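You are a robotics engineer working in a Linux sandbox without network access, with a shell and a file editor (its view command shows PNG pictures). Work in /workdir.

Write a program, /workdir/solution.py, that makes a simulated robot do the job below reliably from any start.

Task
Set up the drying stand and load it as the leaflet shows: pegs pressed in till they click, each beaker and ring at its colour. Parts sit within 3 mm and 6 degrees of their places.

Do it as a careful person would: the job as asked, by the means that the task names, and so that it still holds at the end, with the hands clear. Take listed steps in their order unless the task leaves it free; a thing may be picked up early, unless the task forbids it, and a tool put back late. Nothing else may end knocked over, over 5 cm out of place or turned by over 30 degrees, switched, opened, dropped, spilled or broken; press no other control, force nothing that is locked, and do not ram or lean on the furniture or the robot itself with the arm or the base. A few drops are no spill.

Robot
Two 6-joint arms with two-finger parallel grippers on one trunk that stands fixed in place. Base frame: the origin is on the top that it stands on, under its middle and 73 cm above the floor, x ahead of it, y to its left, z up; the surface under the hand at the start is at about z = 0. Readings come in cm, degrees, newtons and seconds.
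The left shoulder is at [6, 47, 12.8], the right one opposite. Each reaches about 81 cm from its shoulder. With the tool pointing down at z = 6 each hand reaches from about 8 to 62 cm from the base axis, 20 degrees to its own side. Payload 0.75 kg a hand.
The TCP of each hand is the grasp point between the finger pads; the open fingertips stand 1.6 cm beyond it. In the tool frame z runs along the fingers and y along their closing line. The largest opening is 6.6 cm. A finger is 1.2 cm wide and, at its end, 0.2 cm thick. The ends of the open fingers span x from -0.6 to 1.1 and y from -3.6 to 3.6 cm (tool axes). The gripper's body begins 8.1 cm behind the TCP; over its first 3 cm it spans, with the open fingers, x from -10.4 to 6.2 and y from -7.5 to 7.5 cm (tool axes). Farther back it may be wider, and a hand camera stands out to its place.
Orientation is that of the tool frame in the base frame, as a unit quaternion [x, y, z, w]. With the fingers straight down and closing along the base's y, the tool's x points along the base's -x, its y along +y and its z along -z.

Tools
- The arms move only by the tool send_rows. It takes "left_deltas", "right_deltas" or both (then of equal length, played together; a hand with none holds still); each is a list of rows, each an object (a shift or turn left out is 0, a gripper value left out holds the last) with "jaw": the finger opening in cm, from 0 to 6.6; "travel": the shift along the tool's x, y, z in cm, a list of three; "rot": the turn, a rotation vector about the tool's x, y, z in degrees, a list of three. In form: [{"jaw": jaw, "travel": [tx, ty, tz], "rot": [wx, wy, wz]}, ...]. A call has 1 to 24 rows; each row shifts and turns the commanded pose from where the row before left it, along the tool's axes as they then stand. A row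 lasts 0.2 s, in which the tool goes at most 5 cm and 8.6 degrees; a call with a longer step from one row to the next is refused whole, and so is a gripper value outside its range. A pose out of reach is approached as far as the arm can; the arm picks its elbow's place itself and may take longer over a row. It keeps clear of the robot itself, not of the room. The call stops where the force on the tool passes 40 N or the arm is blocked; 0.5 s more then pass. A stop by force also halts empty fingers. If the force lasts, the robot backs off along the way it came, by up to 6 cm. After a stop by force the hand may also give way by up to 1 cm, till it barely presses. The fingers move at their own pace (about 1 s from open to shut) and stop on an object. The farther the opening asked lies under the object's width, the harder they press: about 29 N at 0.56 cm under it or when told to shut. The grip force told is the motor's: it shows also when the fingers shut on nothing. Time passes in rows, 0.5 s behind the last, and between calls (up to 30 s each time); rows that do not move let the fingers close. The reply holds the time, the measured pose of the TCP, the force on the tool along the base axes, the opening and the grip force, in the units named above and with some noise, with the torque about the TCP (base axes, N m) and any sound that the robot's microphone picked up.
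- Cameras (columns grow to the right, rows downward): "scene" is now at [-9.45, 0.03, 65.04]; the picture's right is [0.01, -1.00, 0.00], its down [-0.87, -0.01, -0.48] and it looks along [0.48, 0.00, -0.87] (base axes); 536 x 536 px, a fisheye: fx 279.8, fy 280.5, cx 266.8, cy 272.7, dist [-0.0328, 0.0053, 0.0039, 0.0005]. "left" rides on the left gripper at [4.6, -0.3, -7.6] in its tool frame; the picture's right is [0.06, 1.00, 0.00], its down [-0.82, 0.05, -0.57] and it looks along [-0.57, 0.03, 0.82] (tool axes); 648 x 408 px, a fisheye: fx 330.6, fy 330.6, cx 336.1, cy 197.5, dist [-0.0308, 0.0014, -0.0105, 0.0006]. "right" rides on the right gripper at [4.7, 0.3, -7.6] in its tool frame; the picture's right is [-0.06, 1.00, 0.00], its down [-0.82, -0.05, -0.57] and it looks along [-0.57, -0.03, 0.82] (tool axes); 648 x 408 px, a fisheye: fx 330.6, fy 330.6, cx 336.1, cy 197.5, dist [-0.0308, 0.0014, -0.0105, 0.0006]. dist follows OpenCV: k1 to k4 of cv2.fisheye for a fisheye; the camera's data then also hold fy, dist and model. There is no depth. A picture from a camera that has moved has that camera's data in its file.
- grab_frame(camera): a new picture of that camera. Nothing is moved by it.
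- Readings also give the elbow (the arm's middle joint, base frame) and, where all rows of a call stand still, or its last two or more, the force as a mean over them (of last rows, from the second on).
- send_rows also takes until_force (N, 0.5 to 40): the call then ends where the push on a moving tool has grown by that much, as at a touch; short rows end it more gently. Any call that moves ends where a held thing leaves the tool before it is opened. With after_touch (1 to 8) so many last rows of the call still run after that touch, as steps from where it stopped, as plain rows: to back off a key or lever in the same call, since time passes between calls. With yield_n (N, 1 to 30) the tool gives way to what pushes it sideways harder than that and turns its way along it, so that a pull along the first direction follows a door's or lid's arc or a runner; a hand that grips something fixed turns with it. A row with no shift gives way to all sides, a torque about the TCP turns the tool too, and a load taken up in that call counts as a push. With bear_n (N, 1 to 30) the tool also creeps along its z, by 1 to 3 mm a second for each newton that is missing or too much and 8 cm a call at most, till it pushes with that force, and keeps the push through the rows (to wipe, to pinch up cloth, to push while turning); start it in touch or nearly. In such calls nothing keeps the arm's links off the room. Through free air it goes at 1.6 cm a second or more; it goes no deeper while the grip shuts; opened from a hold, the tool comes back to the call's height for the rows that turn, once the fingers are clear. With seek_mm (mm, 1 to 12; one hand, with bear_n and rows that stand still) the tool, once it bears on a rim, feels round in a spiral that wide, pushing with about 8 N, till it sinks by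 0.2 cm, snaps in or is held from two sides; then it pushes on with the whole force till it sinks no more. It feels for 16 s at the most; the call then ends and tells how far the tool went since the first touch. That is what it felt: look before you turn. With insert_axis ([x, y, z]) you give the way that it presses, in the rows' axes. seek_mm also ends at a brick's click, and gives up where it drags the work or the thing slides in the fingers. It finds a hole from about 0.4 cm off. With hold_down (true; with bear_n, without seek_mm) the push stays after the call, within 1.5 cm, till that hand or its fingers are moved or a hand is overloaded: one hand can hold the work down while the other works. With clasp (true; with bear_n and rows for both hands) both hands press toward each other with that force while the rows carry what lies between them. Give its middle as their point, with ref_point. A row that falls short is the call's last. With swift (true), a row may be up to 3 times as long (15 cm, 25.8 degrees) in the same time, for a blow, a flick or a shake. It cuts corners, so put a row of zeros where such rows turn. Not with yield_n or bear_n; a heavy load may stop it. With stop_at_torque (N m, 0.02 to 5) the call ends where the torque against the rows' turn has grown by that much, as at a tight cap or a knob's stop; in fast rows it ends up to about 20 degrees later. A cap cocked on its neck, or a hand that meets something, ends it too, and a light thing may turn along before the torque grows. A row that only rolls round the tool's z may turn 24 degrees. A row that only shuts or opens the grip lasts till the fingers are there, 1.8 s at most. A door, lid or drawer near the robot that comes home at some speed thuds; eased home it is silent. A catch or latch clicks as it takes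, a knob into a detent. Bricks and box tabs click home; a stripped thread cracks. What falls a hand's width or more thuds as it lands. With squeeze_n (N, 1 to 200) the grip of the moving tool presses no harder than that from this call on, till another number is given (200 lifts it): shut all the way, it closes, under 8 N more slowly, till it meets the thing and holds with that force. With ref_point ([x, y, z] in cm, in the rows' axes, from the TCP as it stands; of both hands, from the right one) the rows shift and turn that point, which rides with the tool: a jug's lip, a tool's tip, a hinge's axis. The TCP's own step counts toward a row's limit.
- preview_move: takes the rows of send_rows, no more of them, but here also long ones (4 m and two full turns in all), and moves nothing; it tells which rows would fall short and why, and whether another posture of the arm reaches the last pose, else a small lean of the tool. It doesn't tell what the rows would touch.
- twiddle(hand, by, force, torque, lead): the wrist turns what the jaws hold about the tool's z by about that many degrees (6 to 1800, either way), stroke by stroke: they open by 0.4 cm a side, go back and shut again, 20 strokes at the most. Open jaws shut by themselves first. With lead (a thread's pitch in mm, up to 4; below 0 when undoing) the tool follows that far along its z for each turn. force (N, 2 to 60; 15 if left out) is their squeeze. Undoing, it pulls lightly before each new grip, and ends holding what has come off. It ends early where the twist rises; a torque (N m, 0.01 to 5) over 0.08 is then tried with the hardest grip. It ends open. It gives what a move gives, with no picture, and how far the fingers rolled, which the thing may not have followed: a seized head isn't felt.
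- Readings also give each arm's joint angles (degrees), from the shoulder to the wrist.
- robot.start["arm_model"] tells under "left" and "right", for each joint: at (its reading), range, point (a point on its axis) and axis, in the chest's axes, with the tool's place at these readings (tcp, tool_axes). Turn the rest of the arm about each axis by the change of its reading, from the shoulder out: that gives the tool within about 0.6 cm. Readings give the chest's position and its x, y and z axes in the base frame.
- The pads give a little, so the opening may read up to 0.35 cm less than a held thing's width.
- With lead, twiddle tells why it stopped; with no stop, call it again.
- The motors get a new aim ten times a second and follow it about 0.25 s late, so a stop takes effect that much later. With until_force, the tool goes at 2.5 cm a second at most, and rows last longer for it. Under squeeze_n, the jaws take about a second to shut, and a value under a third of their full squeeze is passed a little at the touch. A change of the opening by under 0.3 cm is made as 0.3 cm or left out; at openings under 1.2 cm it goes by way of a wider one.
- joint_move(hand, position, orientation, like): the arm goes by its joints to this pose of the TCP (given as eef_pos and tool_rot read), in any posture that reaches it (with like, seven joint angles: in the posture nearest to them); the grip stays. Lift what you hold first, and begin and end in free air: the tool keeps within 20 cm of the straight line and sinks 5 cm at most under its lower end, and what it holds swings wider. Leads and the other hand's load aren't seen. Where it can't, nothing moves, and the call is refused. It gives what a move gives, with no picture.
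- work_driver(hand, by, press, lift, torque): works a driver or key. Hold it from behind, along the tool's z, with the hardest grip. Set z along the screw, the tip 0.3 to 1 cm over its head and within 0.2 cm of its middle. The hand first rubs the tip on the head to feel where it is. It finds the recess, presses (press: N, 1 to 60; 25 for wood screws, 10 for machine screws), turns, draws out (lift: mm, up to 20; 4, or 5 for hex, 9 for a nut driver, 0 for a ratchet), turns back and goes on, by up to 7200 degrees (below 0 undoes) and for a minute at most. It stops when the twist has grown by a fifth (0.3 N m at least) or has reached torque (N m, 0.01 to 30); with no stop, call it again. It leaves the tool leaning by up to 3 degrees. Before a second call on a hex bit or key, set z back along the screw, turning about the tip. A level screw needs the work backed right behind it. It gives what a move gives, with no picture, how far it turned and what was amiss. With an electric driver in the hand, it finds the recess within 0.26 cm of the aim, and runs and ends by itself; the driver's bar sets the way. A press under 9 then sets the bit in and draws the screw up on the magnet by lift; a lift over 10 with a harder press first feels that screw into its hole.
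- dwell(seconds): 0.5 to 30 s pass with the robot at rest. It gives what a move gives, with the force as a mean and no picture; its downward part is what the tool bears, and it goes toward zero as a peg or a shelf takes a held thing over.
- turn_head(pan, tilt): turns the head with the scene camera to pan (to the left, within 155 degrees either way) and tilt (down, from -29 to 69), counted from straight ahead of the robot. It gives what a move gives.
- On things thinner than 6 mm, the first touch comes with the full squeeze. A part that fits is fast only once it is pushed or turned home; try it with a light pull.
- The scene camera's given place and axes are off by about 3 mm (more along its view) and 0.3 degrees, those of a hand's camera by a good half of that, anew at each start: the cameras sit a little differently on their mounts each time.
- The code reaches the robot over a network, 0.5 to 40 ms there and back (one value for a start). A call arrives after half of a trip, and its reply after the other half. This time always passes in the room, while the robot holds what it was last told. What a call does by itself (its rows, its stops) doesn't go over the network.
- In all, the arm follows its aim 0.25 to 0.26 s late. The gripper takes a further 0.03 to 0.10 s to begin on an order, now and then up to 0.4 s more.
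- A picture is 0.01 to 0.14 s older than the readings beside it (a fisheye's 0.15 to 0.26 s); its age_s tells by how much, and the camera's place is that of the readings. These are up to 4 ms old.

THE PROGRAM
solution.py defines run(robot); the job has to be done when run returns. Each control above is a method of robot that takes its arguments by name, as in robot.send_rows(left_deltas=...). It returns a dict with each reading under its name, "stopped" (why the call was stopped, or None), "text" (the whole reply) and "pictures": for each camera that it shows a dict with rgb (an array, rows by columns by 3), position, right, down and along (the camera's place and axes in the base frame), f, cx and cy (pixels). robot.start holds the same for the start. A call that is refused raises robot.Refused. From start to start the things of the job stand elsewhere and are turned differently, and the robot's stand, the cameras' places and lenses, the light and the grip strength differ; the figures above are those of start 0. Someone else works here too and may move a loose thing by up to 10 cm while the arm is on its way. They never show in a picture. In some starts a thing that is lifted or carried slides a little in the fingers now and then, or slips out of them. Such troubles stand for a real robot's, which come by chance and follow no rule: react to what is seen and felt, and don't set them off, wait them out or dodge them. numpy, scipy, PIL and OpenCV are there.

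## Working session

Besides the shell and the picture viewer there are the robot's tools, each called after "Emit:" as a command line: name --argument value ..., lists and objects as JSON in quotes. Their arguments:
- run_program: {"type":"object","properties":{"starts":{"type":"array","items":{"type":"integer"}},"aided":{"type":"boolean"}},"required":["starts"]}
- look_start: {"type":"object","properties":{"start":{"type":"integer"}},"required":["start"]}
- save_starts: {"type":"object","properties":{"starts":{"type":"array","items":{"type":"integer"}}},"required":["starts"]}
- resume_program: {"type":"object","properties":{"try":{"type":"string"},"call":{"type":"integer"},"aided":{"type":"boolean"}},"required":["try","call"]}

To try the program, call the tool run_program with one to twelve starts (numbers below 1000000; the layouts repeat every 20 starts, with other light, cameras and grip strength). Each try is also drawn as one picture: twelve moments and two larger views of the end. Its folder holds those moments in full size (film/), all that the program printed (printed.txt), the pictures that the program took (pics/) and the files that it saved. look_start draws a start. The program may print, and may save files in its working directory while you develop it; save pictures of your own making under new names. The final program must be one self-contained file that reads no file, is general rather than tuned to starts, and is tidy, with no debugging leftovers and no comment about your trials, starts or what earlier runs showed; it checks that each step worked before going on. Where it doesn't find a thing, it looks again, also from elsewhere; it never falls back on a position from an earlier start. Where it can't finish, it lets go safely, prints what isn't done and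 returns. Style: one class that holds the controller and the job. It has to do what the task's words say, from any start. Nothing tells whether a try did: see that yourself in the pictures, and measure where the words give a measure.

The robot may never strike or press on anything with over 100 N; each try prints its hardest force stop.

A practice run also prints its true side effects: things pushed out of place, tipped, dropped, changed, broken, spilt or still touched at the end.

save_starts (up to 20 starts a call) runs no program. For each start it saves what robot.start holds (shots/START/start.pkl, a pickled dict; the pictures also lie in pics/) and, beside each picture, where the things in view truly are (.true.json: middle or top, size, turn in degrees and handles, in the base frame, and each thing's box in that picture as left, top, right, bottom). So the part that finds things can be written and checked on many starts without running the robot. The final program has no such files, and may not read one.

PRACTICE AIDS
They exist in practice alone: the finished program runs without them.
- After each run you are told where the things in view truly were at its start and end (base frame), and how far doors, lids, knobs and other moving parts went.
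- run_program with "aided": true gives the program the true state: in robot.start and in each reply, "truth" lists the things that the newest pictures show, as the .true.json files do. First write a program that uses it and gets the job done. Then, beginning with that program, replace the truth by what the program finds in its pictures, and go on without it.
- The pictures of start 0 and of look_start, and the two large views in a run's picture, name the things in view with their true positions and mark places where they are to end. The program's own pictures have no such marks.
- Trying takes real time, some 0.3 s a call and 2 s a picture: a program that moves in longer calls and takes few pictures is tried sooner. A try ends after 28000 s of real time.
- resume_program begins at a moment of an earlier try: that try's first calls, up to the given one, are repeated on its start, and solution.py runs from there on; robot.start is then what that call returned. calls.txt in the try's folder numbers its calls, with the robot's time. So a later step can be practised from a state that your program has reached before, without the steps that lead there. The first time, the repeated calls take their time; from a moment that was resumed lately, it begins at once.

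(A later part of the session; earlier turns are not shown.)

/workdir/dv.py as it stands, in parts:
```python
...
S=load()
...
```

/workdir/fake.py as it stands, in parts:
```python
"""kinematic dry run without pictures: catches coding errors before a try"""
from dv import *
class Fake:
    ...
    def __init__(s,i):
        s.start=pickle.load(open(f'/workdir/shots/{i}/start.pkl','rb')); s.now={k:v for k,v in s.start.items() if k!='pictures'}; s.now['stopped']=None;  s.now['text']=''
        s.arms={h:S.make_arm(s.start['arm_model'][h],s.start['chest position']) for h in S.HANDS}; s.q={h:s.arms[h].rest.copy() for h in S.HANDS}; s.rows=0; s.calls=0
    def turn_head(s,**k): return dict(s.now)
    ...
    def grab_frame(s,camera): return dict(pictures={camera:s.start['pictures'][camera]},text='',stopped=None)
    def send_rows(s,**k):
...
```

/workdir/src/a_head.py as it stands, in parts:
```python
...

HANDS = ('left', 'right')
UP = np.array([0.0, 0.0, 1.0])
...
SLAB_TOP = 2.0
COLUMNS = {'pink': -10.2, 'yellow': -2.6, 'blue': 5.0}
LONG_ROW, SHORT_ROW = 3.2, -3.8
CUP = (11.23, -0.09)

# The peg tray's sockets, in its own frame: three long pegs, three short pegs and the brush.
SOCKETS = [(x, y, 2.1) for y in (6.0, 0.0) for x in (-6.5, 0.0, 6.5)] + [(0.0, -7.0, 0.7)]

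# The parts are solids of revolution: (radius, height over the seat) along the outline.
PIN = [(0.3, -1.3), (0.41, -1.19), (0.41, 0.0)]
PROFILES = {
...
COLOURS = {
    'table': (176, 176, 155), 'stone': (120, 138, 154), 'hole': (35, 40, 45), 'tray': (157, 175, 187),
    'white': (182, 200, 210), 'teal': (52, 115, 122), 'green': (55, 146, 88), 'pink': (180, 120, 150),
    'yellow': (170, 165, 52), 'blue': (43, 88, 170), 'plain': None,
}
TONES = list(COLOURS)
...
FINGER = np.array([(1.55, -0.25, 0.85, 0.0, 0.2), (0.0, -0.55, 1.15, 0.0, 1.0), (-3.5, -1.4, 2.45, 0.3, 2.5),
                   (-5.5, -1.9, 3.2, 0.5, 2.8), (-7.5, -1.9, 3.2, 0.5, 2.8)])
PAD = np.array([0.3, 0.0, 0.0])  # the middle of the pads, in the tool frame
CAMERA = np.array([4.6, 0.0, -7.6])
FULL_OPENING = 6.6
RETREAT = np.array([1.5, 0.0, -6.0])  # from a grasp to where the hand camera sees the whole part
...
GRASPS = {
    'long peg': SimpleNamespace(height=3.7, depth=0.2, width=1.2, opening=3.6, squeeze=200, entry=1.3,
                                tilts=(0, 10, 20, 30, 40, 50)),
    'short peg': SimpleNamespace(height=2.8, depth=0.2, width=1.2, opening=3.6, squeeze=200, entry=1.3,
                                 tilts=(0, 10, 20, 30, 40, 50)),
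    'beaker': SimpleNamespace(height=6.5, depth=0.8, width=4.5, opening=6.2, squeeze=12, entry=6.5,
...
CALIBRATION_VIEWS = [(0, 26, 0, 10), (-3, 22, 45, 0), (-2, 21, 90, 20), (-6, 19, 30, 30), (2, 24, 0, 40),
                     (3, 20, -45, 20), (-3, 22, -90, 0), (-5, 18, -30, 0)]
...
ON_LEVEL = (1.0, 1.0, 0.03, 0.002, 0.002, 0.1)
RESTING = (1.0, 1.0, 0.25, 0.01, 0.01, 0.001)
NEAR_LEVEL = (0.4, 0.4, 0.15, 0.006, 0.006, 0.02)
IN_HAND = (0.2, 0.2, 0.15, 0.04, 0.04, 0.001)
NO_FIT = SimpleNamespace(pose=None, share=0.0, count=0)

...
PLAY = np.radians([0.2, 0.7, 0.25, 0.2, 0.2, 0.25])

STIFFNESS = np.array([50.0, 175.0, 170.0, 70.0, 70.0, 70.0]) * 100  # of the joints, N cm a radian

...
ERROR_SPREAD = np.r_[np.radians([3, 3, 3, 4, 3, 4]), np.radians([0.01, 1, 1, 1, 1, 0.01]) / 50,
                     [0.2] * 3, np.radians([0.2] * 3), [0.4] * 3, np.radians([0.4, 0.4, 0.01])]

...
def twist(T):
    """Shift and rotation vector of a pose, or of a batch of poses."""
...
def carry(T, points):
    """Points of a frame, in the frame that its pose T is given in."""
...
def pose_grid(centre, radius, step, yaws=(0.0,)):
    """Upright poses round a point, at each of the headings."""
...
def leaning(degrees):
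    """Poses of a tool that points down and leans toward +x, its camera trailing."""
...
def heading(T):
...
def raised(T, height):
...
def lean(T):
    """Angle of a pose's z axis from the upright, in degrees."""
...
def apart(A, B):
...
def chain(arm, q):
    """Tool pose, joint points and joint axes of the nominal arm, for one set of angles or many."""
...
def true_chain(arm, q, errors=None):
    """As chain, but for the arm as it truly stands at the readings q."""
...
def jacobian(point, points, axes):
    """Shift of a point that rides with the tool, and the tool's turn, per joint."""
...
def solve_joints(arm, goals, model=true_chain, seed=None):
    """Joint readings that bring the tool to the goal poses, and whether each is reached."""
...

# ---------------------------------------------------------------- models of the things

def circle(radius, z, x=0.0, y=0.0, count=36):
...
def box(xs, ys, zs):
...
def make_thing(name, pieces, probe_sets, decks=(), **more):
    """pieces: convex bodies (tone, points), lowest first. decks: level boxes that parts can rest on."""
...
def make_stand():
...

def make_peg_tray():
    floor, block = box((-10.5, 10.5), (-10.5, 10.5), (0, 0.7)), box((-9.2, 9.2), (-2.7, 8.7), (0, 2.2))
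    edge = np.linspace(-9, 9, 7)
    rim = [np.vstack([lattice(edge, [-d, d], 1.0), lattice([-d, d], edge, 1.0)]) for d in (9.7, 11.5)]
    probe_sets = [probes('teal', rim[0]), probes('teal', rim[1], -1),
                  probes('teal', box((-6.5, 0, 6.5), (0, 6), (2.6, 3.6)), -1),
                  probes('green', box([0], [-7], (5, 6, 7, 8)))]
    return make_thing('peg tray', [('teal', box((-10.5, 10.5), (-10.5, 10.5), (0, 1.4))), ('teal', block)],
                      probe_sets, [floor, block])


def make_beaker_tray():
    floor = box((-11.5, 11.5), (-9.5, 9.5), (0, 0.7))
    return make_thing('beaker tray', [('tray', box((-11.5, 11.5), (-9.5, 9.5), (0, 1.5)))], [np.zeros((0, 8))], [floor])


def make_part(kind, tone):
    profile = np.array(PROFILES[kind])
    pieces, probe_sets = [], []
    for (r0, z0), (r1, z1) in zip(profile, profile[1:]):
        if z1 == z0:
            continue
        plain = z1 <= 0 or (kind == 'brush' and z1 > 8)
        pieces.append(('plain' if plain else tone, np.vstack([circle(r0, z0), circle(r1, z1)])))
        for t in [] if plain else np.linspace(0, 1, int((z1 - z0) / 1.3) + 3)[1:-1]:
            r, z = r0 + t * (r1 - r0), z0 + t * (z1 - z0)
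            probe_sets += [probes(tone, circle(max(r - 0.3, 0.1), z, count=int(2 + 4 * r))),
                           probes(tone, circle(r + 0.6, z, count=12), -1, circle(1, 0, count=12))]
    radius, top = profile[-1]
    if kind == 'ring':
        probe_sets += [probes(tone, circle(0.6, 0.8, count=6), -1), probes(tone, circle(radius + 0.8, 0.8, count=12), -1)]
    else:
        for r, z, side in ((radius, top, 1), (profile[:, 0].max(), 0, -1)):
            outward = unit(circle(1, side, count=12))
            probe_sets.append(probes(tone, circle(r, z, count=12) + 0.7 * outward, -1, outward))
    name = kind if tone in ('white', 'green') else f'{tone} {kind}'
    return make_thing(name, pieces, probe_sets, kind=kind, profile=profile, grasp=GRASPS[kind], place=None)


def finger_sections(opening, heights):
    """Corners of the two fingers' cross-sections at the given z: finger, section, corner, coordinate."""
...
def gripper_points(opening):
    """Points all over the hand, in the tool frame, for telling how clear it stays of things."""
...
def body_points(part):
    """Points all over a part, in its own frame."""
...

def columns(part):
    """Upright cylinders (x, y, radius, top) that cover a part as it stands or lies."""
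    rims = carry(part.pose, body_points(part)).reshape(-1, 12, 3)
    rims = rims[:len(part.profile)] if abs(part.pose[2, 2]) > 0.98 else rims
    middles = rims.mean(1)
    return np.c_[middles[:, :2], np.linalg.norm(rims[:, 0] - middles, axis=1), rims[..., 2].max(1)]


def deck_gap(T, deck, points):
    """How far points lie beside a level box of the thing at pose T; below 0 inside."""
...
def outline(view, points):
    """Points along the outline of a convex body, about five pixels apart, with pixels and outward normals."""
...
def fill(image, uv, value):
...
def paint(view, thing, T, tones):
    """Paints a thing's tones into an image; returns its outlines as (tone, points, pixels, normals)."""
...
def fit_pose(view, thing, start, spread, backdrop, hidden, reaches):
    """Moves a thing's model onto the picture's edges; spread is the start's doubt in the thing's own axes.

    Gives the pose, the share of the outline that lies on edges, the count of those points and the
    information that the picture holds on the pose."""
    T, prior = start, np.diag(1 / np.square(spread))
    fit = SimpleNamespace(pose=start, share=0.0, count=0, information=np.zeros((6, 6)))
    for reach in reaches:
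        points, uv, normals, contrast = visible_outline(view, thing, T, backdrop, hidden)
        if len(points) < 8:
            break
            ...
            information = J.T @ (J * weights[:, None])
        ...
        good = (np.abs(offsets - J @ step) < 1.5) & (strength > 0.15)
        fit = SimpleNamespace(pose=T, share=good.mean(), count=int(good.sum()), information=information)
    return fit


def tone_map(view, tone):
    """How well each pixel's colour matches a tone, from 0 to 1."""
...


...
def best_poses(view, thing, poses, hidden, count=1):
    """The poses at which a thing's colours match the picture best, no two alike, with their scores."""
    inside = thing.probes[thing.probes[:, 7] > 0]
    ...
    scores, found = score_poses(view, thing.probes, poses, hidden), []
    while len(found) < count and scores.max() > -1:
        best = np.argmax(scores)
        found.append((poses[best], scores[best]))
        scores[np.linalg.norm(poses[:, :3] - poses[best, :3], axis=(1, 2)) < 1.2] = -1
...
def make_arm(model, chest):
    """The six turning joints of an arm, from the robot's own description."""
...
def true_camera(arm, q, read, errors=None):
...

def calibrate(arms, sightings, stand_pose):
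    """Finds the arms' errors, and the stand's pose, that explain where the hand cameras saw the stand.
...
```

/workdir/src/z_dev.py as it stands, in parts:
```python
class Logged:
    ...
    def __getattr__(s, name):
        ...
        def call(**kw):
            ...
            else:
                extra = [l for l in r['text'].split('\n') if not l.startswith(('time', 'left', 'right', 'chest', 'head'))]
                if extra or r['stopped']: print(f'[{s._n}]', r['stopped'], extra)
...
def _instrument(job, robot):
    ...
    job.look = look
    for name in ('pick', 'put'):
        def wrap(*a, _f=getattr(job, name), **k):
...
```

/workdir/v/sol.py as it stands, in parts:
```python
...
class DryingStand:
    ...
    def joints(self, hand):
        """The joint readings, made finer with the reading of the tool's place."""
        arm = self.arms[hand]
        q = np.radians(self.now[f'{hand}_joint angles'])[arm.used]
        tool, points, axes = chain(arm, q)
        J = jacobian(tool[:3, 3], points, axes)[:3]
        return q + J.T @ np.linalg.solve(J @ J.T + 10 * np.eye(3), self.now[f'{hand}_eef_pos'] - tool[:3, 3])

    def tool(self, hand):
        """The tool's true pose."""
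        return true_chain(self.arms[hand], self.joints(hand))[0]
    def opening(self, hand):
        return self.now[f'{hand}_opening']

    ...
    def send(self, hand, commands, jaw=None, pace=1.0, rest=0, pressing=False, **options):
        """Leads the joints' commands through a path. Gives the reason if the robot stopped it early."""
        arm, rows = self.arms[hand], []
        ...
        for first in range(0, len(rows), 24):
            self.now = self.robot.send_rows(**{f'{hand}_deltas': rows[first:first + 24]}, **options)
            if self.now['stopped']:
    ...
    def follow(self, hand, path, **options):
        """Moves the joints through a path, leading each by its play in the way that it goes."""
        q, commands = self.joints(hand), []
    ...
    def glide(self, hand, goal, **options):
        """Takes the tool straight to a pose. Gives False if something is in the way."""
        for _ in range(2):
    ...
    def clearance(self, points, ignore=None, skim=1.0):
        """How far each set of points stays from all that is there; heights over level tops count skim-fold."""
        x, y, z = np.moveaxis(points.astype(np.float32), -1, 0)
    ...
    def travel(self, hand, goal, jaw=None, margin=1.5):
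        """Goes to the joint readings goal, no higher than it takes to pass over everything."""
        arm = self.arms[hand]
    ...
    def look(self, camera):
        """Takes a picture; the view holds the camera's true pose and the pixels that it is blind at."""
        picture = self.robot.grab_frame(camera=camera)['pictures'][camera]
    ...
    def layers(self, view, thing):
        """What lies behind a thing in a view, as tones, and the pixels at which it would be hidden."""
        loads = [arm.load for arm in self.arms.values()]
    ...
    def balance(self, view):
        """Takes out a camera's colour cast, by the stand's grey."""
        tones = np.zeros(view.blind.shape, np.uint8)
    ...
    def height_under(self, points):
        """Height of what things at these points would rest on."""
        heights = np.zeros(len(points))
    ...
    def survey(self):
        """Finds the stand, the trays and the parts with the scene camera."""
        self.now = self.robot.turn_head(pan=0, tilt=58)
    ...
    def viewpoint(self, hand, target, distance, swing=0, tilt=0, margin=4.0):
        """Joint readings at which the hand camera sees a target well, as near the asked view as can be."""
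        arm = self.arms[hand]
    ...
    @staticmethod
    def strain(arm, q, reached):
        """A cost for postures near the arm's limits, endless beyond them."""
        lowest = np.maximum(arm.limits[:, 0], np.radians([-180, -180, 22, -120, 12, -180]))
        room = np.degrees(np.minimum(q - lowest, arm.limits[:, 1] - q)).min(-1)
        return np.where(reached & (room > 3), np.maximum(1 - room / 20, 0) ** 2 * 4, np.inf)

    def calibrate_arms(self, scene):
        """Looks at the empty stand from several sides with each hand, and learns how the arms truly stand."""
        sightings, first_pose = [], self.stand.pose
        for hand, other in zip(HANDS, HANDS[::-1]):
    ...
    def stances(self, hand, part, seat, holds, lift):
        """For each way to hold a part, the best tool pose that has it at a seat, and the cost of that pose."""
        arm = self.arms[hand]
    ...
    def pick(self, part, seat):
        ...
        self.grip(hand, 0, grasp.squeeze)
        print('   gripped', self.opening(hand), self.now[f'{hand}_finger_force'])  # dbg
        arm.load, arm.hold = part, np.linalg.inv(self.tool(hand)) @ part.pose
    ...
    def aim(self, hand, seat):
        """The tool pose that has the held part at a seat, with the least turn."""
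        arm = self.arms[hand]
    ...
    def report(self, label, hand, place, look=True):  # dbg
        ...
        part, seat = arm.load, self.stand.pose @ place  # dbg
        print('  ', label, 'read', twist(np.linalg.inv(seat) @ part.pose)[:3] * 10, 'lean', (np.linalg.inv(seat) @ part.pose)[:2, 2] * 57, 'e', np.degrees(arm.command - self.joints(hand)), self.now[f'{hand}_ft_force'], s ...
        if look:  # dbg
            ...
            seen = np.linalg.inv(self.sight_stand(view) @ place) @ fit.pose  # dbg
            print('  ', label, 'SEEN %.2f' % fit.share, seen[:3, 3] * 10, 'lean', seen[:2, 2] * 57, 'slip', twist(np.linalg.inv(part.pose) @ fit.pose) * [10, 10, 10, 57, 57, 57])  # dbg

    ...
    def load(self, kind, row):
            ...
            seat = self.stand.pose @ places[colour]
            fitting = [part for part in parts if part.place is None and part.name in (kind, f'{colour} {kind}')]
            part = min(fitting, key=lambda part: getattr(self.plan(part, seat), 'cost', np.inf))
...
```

View /workdir/v/a.png

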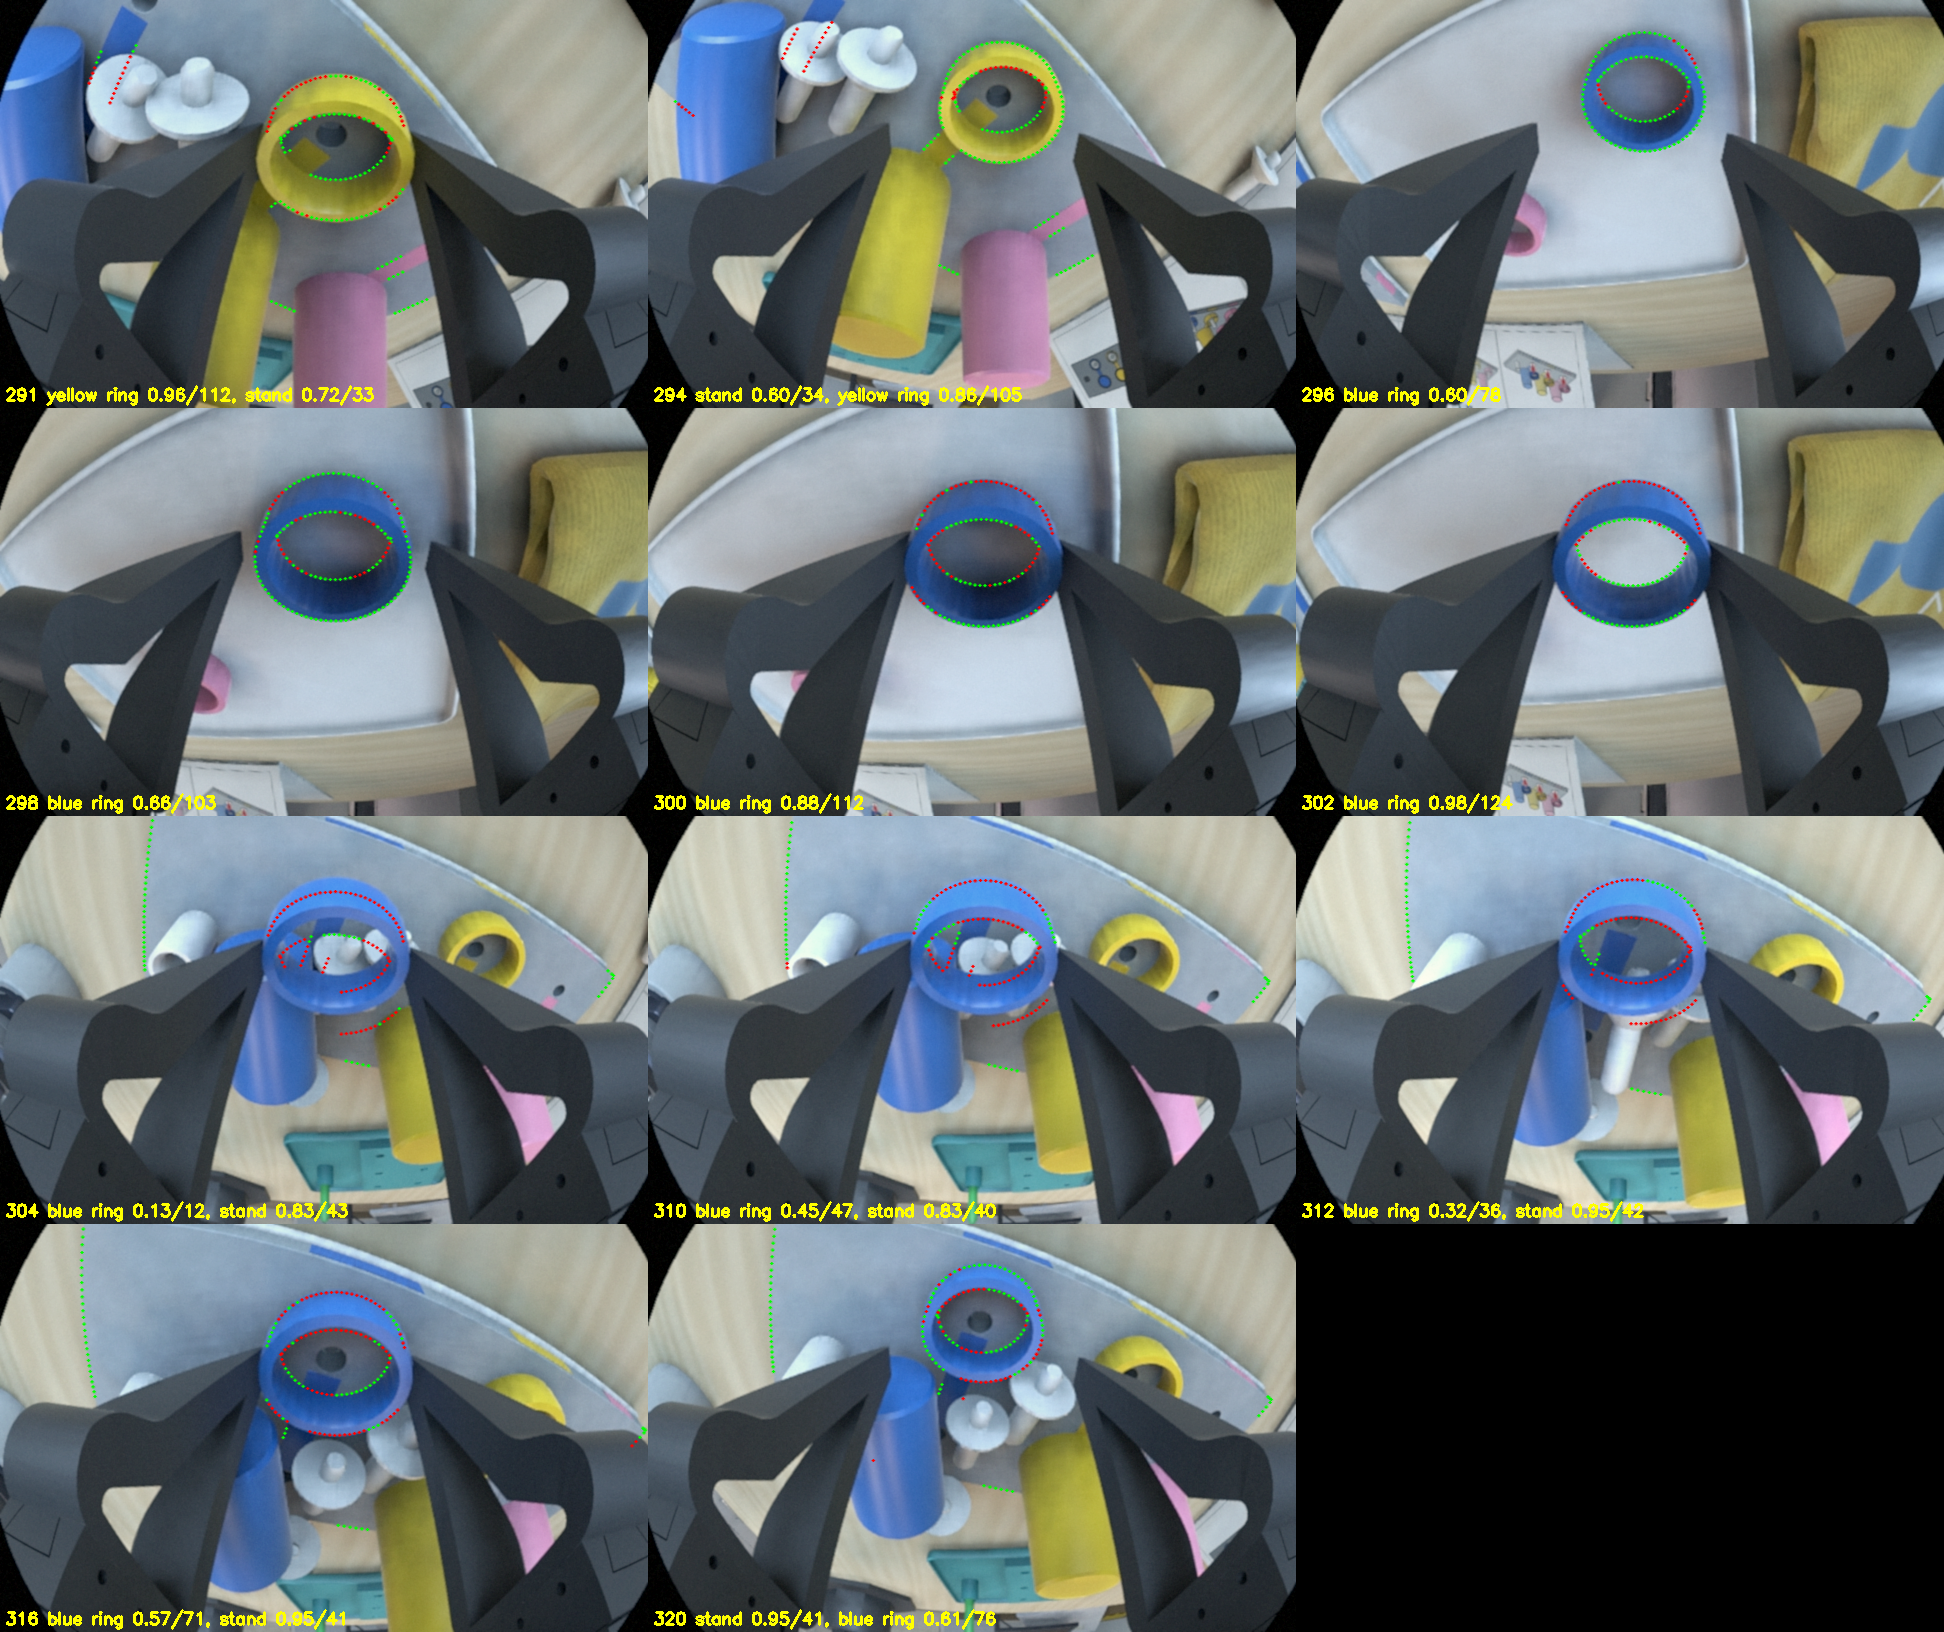

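```bash
cd /workdir && python3 - <<'E'
h=open('src/a_head.py').read()
def rep(a,b,n=1):
    global h
    assert h.count(a)>=1,a
    h=h.replace(a,b)
rep("""CUP = (11.23, -0.09)
""","""CUP = (11.23, -0.09)

# The leaflet's steps in their order: the kind of part and its places, by colour.
STEPS = [(kind, {colour: (x, row) for colour, x in COLUMNS.items()})
         for kind, row in (('long peg', LONG_ROW), ('short peg', SHORT_ROW), ('beaker', LONG_ROW), ('ring', SHORT_ROW))]
STEPS.append(('brush', {'green': CUP}))
""")
rep("RESTING = (1.0, 1.0, 0.25, 0.01, 0.01, 0.001)\n","STANDING = (1.0, 1.0, 0.25, 0.03, 0.03, 0.001)\nLYING = (1.0, 0.25, 1.0, 0.1, 0.25, 0.001)\n")
rep("NO_FIT = SimpleNamespace(pose=None, share=0.0, count=0)","NO_FIT = SimpleNamespace(pose=None, share=0.0, count=0, size=0)\nWIDE = (16, 12, 8, 5, 3, 2)  # pixels to seek edges within, round by round, from a rough start")
rep("STIFFNESS = np.array([50.0, 175.0, 170.0, 70.0, 70.0, 70.0]) * 100","STIFFNESS = np.array([45.0, 265.0, 230.0, 75.0, 40.0, 10.0]) * 100")
rep("[0.4] * 3, np.radians([0.4, 0.4, 0.01])]","0.9, 0.9, 0.5, np.radians([0.4, 0.4, 0.01])]")
rep("fit = SimpleNamespace(pose=start, share=0.0, count=0, information=np.zeros((6, 6)))","fit = NO_FIT")
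rep("fit = SimpleNamespace(pose=T, share=good.mean(), count=int(good.sum()), information=information)","fit = SimpleNamespace(pose=T, share=good.mean(), count=good.sum(), size=len(good), information=information)")
rep("""    Gives the pose, the share of the outline that lies on edges, the count of those points and the
    information that the picture holds on the pose.\"\"\"""","""    Gives the pose, the size of the outline in view, the count and share of its points that lie on edges,
    and the information that the picture holds on the pose.\"\"\"""")
rep("""def make_peg_tray():
    floor, block = box((-10.5, 10.5), (-10.5, 10.5), (0, 0.7)), box((-9.2, 9.2), (-2.7, 8.7), (0, 2.2))
""","""def tray_decks(x, y):
    \"\"\"The floor and the four rims of a tray of that half length and half width.\"\"\"
    rims = [box((-x, x), (side * y, side * (y - 0.4)), (0, 1.5)) for side in (-1, 1)]
    rims += [box((side * x, side * (x - 0.4)), (-y, y), (0, 1.5)) for side in (-1, 1)]
    return [box((-x, x), (-y, y), (0, 0.7)), *rims]


def make_peg_tray():
    block = box((-9.2, 9.2), (-2.7, 8.7), (0, 2.1))
""")
rep("probe_sets, [floor, block])","probe_sets, [*tray_decks(10.5, 10.5), block])")
rep("""    floor = box((-11.5, 11.5), (-9.5, 9.5), (0, 0.7))
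    return make_thing('beaker tray', [('tray', box((-11.5, 11.5), (-9.5, 9.5), (0, 1.5)))], [np.zeros((0, 8))], [floor])
""","""    return make_thing('beaker tray', [('tray', box((-11.5, 11.5), (-9.5, 9.5), (0, 1.5)))], [np.zeros((0, 8))],
                      tray_decks(11.5, 9.5))
""")
rep("grasp=GRASPS[kind], place=None)","grasp=GRASPS[kind],\n                      place=None, clicked=False)")
rep("""def columns(part):""","""def lying(part):
    \"\"\"A part's pose on its side, on its widest rim and its head, with its middle over the origin.\"\"\"
    radii, heights = part.profile.T
    widest = np.argmax(radii)
    beyond = heights > heights[widest] + 0.5
    droop = np.arctan(((radii[widest] - radii[beyond]) / (heights[beyond] - heights[widest])).min())
    if part.kind == 'brush':
        droop = -np.arctan((radii[widest] - radii[0]) / heights[widest])
    T = pose(turn=(np.pi / 2 + droop, 0, 0)) @ pose(-heights[-1] / 2 * UP)
    return raised(T, -carry(T, body_points(part))[:, 2].min())


def columns(part):""")
a=h.index("def calibrate(")
h=h[:a]+'''def calibrate(arm, sightings, stand_pose):
    """Finds the errors of an arm that explain where its hand camera saw the stand.

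    Gives how badly each sighting still disagrees, in standard deviations."""
    size, jitter = len(ERROR_SPREAD), np.diag(np.square([0.02] * 3 + [0.0006] * 3))
    errors = np.zeros(size)
    for trust in (1e9, 1e9, 100, 30, 16, 16):
        normal, gradient, misfits = np.diag(ERROR_SPREAD ** -2.0), -errors / ERROR_SPREAD ** 2, []
        for seen in sightings:
            cameras = true_camera(arm, seen.q, seen.read, errors + 1e-5 * np.eye(size + 1, size, -1))
            miss = twist(np.linalg.inv(cameras @ seen.stand) @ stand_pose)
            weight = np.linalg.inv(np.linalg.inv(seen.information + np.eye(6)) + jitter)
            misfits.append(np.sqrt(miss[0] @ weight @ miss[0]))
            weight /= 1 + misfits[-1] ** 2 / trust
            J = (miss[1:] - miss[0]).T / 1e-5
            normal += J.T @ weight @ J
            gradient -= J.T @ weight @ miss[0]
        errors = errors + np.linalg.solve(normal, gradient)
    arm.errors = errors
    return np.array(misfits)
'''
open('src/a_head.py','w').write(h)
E
cat > src/b_ctl.py <<'E'


class DryingStand:
    """Controller and job. A step that goes amiss raises RuntimeError, and is then tried anew."""

    def __init__(self, robot):
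        self.robot, self.now = robot, robot.start
        self.arms = {hand: make_arm(robot.start['arm_model'][hand], robot.start['chest position']) for hand in HANDS}
        for hand, arm in self.arms.items():
            arm.command, arm.load, arm.hold = self.joints(hand), None, None
        self.gains = {camera: np.ones(3, np.float32) for camera in ('scene', *HANDS)}
        self.stand, self.peg_tray, self.beaker_tray = make_stand(), make_peg_tray(), make_beaker_tray()
        self.supports = [self.beaker_tray, self.peg_tray, self.stand]
        self.parts = [make_part(kind, 'white' if 'peg' in kind else colour) for kind, places in STEPS for colour in places]

    # ------------------------------------------------------------ readings

    def joints(self, hand):
        """The joint readings, made finer with the reading of the tool's place."""
        arm = self.arms[hand]
        q = np.radians(self.now[f'{hand}_joint angles'])[arm.used]
        tool, points, axes = chain(arm, q)
        J = jacobian(tool[:3, 3], points, axes)[:3]
        return q + J.T @ np.linalg.solve(J @ J.T + 10 * np.eye(3), self.now[f'{hand}_eef_pos'] - tool[:3, 3])

    def tool(self, hand):
        """The tool's true pose."""
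        return true_chain(self.arms[hand], self.joints(hand))[0]

    def opening(self, hand):
        return self.now[f'{hand}_opening']

    def holder(self, part):
        return next((hand for hand, arm in self.arms.items() if arm.load is part), None)

    def resting(self):
        """The parts that are in no hand and whose places are known."""
        return [part for part in self.parts if part.pose is not None and not self.holder(part)]

    # ------------------------------------------------------------ moving

    def send(self, hand, commands, jaw=None, pace=1.0, rest=2, pressing=False):
        """Leads the joints' commands through a path."""
        arm, rows = self.arms[hand], []
        for command in commands:
            way = chain(arm, np.linspace(arm.command, command, 9))[0]
            moves = twist(np.linalg.inv(way[:-1]) @ way[1:]).reshape(8, 2, 3)
            count = int(8 * (np.linalg.norm(moves, axis=2).max(0) / [4.5, np.radians(8)]).max() / pace) + 1
            way = chain(arm, np.linspace(arm.command, command, count + 1))[0]
            rows += [{'travel': move[:3].tolist(), 'rot': np.degrees(move[3:]).tolist()}
                     for move in twist(np.linalg.inv(way[:-1]) @ way[1:])]
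            arm.command = command
        rows += [{'travel': [0, 0, 0]} for _ in range(rest)]
        if jaw is not None:
            rows[0]['jaw'] = float(jaw)
        for first in range(0, len(rows), 24):
            self.now = self.robot.send_rows(**{f'{hand}_deltas': rows[first:first + 24]})
            if self.now['stopped']:
                break
        q = self.joints(hand)
        if arm.load:
            arm.load.pose = self.tool(hand) @ arm.hold
        if self.now['stopped']:
            arm.command = q
            if not pressing:
                raise RuntimeError(self.now['stopped'])
        elif not pressing:
            arm.command = q + np.clip(arm.command - q, -PLAY, PLAY)

    def follow(self, hand, path, **options):
        """Moves the joints through a path, leading each by its play in the way that it goes."""
        q, commands = self.joints(hand), []
        lead = self.arms[hand].command - q
        for goal in path:
            lead = np.where(np.abs(goal - q) > PLAY / 2, np.sign(goal - q) * PLAY, lead)
            commands.append(goal + lead)
            q = goal
        self.send(hand, commands, **options)

    def glide(self, hand, goal, pace=0.4):
        """Takes the tool straight to a pose."""
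        for _ in range(2):
            start = self.tool(hand)
            way = twist(np.linalg.inv(start) @ goal)
            shares = np.linspace(0, 1, int(np.linalg.norm(way[:3]) / 1.5) + 2)[1:, None]
            line = start @ pose(shares * way[:3], shares * way[3:])
            self.follow(hand, solve_joints(self.arms[hand], line, seed=self.joints(hand))[0], pace=pace)
            if apart(self.tool(hand), goal) < 0.6:
                return
        self.send(hand, [self.joints(hand)])
        raise RuntimeError(f'something is in the {hand} hand\'s way')

    def settle(self, hand, point, target, tolerance=0.08, slack=0.2):
        """Brings a point of the tool frame to a target in small steps of the three big joints."""
        arm = self.arms[hand]
        for _ in range(7):
            q = self.joints(hand)
            tool, points, axes = true_chain(arm, q)
            miss = target - carry(tool, point)[0]
            print('   settle', miss * 10)  # dbg
            if np.hypot(*miss[:2]) < tolerance and abs(miss[2]) < slack:
                break
            J = jacobian(target - miss, points, axes)[:3, :3]
            miss[2] *= 0.7 * (abs(miss[2]) > slack / 2)
            step = np.r_[np.linalg.solve(J.T @ J + np.eye(3), J.T @ miss), 0, 0, 0]
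            going = np.abs(step) > PLAY / 8
            self.send(hand, [np.where(going, q + 0.7 * step + np.sign(step) * PLAY, arm.command)])
            moved = going & ((self.joints(hand) - q) * np.sign(step) > PLAY / 8)
            arm.command = np.where(moved, self.joints(hand) + np.sign(step) * PLAY, arm.command)

    def grip(self, hand, jaw, squeeze=200):
        self.now = self.robot.send_rows(**{f'{hand}_deltas': [{'jaw': jaw}]}, squeeze_n=squeeze)

    def clearance(self, points, ignore=None, skim=1.0):
        """How far each set of points stays from all that is there; heights over level tops count skim-fold."""
        x, y, z = np.moveaxis(points.astype(np.float32), -1, 0)
        posts = [[(-4, 0, 6, 100)], [(*carry(self.stand.pose, np.r_[CUP, 0])[0, :2], 1.2, 5.4)]]
        posts += [columns(part) for part in self.resting() if part is not ignore]
        gaps = np.minimum(skim * z, 50 + 0.4 * z - x)
        for px, py, radius, top in np.vstack(posts).astype(np.float32):
            gaps = np.minimum(gaps, np.maximum(np.hypot(x - px, y - py) - radius, z - top))
        low = z < 6
        for support in self.supports:
            for deck in support.decks:
                beside = deck_gap(support.pose, deck, points[low])
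                gaps[low] = np.minimum(gaps[low], np.maximum(beside, skim * (z[low] - deck[:, 2].max())))
        return gaps.min(-1)

    def travel(self, hand, goal, jaw=None, margin=1.5):
        """Goes to the joint readings goal, no higher than it takes to pass over everything."""
        arm = self.arms[hand]
        shape = gripper_points(max(self.opening(hand), jaw or 0))[::2]
        if arm.load:
            shape = np.vstack([shape, carry(arm.hold, body_points(arm.load))])
        ends = np.array([self.joints(hand), goal])
        tools = true_chain(arm, ends)[0]
        lowest = carry(tools, shape)[..., 2].min(1)
        reaches = np.linalg.norm((tools[:, :3, 3] - arm.points[0])[:, :2], axis=1)
        for level in np.r_[np.arange(lowest.min(), 22, 1.5), 22]:
            tops = ends - np.outer(np.maximum(level - lowest, 0) / reaches, np.eye(6)[1])
            gaps = self.clearance(carry(true_chain(arm, np.linspace(*tops, 20))[0], shape))
            if gaps.min() >= min(margin, gaps[0], gaps[-1]) - 0.05 and gaps.min() > 0.6:
                break
        self.follow(hand, [*tops, goal], jaw=jaw)

    def park(self, hand):
        goal = pose((24, 36 * np.sign(self.arms[hand].points[0, 1]), 27), (0, np.pi, 0))
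        if apart(self.tool(hand), goal) > 5:
            self.travel(hand, solve_joints(self.arms[hand], goal)[0], margin=3)

    def make_room(self, hand):
        """Takes the other hand out of this one's way."""
        self.park(HANDS[1 - HANDS.index(hand)])

    # ------------------------------------------------------------ looking

    def look(self, camera):
        """Takes a picture; the view holds the camera's true pose and the pixels that it is blind at."""
        picture = self.robot.grab_frame(camera=camera)['pictures'][camera]
        axes = np.transpose([picture['right'], picture['down'], picture['along']])
        view = SimpleNamespace(camera=camera, image=picture['rgb'] * self.gains[camera], maps={},
                               pose=pose(picture['position'], Rotation.from_matrix(axes).as_rotvec()),
                               focal=np.array([picture['f'], picture['fy']]), dist=np.array(picture['dist']),
                               centre=np.array([picture['cx'], picture['cy']]))
        blind = np.ones(view.image.shape[:2], np.uint8)
        cv2.circle(blind, view.centre.astype(int).tolist(), int(view.focal[0]), 0, -1)
        if camera in HANDS:
            view.read, view.q, view.tool = view.pose, self.joints(camera), self.tool(camera)
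            view.pose = true_camera(self.arms[camera], view.q, view.read)
            for finger in finger_sections(self.opening(camera), FINGER[:, 0]):
                fill(blind, outline(view, carry(view.tool, finger.reshape(-1, 3)))[1], 1)
        view.blind = cv2.dilate(blind, np.ones((9, 9))) > 0
        return view

    def layers(self, view, thing):
        """What lies behind a thing in a view, as tones, and the pixels at which it would be hidden."""
        def distance(one):
            if self.holder(one):
                return -5
            return 500 if one.decks or one.pose is None else np.linalg.norm((one.pose - view.pose)[:2, 3])

        backdrop, front = (np.zeros(view.blind.shape, np.uint8) for _ in range(2))
        for other in sorted(self.supports + self.parts, key=distance, reverse=True):
            if other is not thing and other.pose is not None:
                paint(view, other, other.pose, front if distance(other) < distance(thing) - 1.5 else backdrop)
        return backdrop, view.blind | (cv2.dilate(front, np.ones((5, 5))) > 0)

    def measure(self, view, thing, spread, poses=None, count=3, reaches=(8, 5, 3, 2)):
        """The best fit of a thing to a view: from its known pose or, if poses are given, the likeliest of them."""
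        backdrop, hidden = self.layers(view, thing)
        starts = [thing.pose] if poses is None else best_poses(view, thing, poses, hidden, count)
        fits = [fit_pose(view, thing, start, spread, backdrop, hidden, reaches) for start in starts]
        return max(fits, key=merit, default=NO_FIT)

    def balance(self, view):
        """Takes out a camera's colour cast, by the stand's grey."""
        tones = np.zeros(view.blind.shape, np.uint8)
        paint(view, self.stand, self.stand.pose, tones)
        greys = view.image[(tones == TONES.index('stone')) & ~view.blind]
        change = np.divide(COLOURS['stone'], np.median(greys, 0)).astype(np.float32)
        self.gains[view.camera] = self.gains[view.camera] * change / change.mean()
        view.image, view.maps = view.image * change / change.mean(), {}

    def height_under(self, points):
        """Height of what things at these points would rest on."""
        heights = np.zeros(len(points))
        for support in self.supports:
            for deck in support.decks:
                heights = np.maximum(heights, deck[:, 2].max() * (deck_gap(support.pose, deck, points) < 0))
        return heights

    def shift(self, thing, T):
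        """Gives a thing a new pose, and takes along what rests on it."""
        for part in self.resting() if thing.decks else ():
            if deck_gap(thing.pose, thing.decks[0], part.pose[:3, 3]) < 0:
                part.pose = T @ np.linalg.inv(thing.pose) @ part.pose
        thing.pose = T

    def sight(self, view, thing):
        """Measures a resting thing near where it is thought to be. Gives None if too little of it is in view."""
        spread = NEAR_LEVEL if thing.decks else STANDING if lean(thing.pose) < 45 else LYING
        fit = self.measure(view, thing, spread)
        if fit.size < 20:
            return None
        if fit.share < 0.8:
            poses = None if thing.decks else pose_grid((0, 0, 0), 2.0, 0.2) @ thing.pose
            fit = max(fit, self.measure(view, thing, spread, poses, 2, WIDE[1:]), key=merit)
        print('   sight', thing.name, '%.2f' % fit.share, fit.count, twist(np.linalg.inv(thing.pose) @ fit.pose) * [10, 10, 10, 57, 57, 57])  # dbg
        if fit.share < 0.55:
            return False
        self.shift(thing, fit.pose)
        return True

    def search(self, view, thing, centre):
        """Seeks a thing all round a point; a part may stand or lie."""
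        if thing.decks:
            poses = pose_grid(centre * [1, 1, 0], 13, 0.5, heading(thing.pose) + np.radians(np.arange(-45, 46, 3)))
            fit = self.measure(view, thing, ON_LEVEL, poses, 2, WIDE)
        else:
            fit, others = NO_FIT, [part.pose[:3, 3] for part in self.resting() if part.name == thing.name and part is not thing]
            for attitude, spread, step, yaws in ((np.eye(4), STANDING, 0.3, [0]), (lying(thing), LYING, 0.5, range(0, 360, 12))):
                poses = pose_grid(centre, 16, step, np.radians(yaws))
                poses[:, 2, 3] = self.height_under(poses[:, :3, 3])
                for other in others:
                    poses = poses[np.linalg.norm((poses[:, :3, 3] - other)[:, :2], axis=1) > 2]
                fit = max(fit, self.measure(view, thing, spread, poses @ attitude, 5, WIDE[1:]), key=merit)
        print('   search', thing.name, '%.2f' % fit.share, fit.count, None if fit.pose is None else (fit.pose[:3, 3], lean(fit.pose)))  # dbg
        if fit.share < 0.65 or fit.count < 25:
            return False
        self.shift(thing, fit.pose)
        return True

    def check_hold(self, hand, view):
        """Measures how the part lies in the fingers, where it may have slid or turned."""
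        arm = self.arms[hand]
        fit = self.measure(view, arm.load, IN_HAND)
        if fit.share < 0.8:
            slides = box(np.linspace(-1, 1, 9), [0], np.linspace(-1.5, 2.5, 17))[:, None]
            swings = pose(PAD + slides, np.outer(np.radians(np.arange(-40, 41, 4)), (0, 1, 0))).reshape(-1, 4, 4)
            poses = view.tool @ swings @ pose(-PAD) @ arm.hold
            fit = max(fit, self.measure(view, arm.load, IN_HAND, reaches=WIDE),
                      self.measure(view, arm.load, IN_HAND, poses, 3, WIDE[1:]), key=merit)
        print('   hold', arm.load.name, '%.2f' % fit.share, fit.count, None if fit.pose is None else twist(np.linalg.inv(arm.load.pose) @ fit.pose) * [10, 10, 10, 57, 57, 57], self.opening(hand))  # dbg
        if fit.share > 0.5 and fit.count > 15:
            arm.load.pose, arm.hold = fit.pose, np.linalg.inv(view.tool) @ fit.pose

    def viewpoint(self, hand, target, distance, swing=0, tilt=0, margin=4.0):
        """Joint readings at which the hand camera sees a target well, as near the asked view as can be."""
        arm = self.arms[hand]
        swings, tilts, backs = (a.ravel() for a in np.meshgrid(np.arange(-120, 121, 15), np.arange(-10, 51, 10), (0, 3, 6)))
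        bearing = np.arctan2(*(target - arm.points[0])[1::-1])
        goals = (pose(target, np.outer(bearing + np.radians(swings), UP)) @ leaning(tilts)
                 @ pose(np.outer(distance + backs, (0.26, 0, -0.966)) - CAMERA))
        q, reached = solve_joints(arm, goals)
        costs = np.abs(swings - swing) / 30 + np.abs(tilts - tilt) / 10 + backs / 3 + strain(arm, q, reached)
        for best in np.argsort(costs)[:np.isfinite(costs).sum()]:
            if self.clearance(carry(goals[best], gripper_points(FULL_OPENING))) > margin:
                return q[best]
        return None

    def look_from_above(self, hand, target, swing=0):
        """A view of a place and all round it, or None if the hand can't get there."""
        goal = self.viewpoint(hand, target, 26, swing)
        if goal is None:
            return None
        self.make_room(hand)
        self.travel(hand, goal, jaw=None if self.arms[hand].load else FULL_OPENING, margin=3)
        return self.look(hand)

    def inspect(self, hand, target, swing=0):
        """Measures anew all that can be seen from above a place, and seeks what has been moved."""
        view = self.look_from_above(hand, target, swing)
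        for thing in self.supports + self.resting() if view else ():
            near = np.linalg.norm((thing.pose[:3, 3] - target)[:2]) < 20
            if near and len(thing.probes) and not getattr(thing, 'clicked', False) and self.sight(view, thing) is False:
                self.search(view, thing, thing.pose[:3, 3])
        return view

    def find(self, part, last):
        """Seeks a part that isn't where it was: from above its last place, then farther and farther from that."""
        part.pose = None
        spots = box((14, 27, 40), np.arange(-39, 40, 13), [0])
        spots = spots[np.argsort(np.linalg.norm(spots - last, axis=1))]
        for spot, swing in [(last * [1, 1, 0], swing) for swing in (0, 70, -70)] + [(spot, 0) for spot in spots]:
            view = self.inspect('left' if spot[1] > 0 else 'right', spot + 2 * UP, swing)
            if view and self.search(view, part, spot):
                return

    # ------------------------------------------------------------ getting ready

    def spot(self, view, thing, poses, count, reaches):
        """Finds a thing in a scene view. Gives its pose, or None."""
        fit = self.measure(view, thing, ON_LEVEL, poses, count, reaches)
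        print('  ', thing.name, '%.2f' % fit.share, fit.count, None if fit.pose is None else (fit.pose[:3, 3], np.degrees(heading(fit.pose))))  # dbg
        return fit.pose if fit.share > 0.5 else None

    def survey(self):
        """Finds the stand, the trays and the parts with the scene camera."""
        coloured = [part for part in self.parts if part.kind in ('beaker', 'ring')]
        for pan, tilt in ((0, 58), (0, 66), (20, 58), (-20, 58)):
            self.now = self.robot.turn_head(pan=pan, tilt=tilt)
            view = self.look('scene')
            for thing in self.supports + self.parts:
                thing.pose = None
            for support in (self.stand, self.peg_tray):
                poses = np.vstack([pose_grid((30, y, 0), 20, 1.0, np.radians(np.arange(0, 360, 5))) for y in (-26, 0, 26)])
                support.pose = self.spot(view, support, poses, 1, (4, 2, 2))
                if self.stand.pose is not None:
                    self.balance(view)
            for part in coloured:
                part.pose = self.spot(view, part, pose_grid((32, 0, 0.7), 48, 0.4), 6, (3, 2))
            if all(thing.pose is not None for thing in (self.stand, self.peg_tray, *coloured)):
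                break
        else:
            raise RuntimeError('the stand and its parts are not all to be seen')
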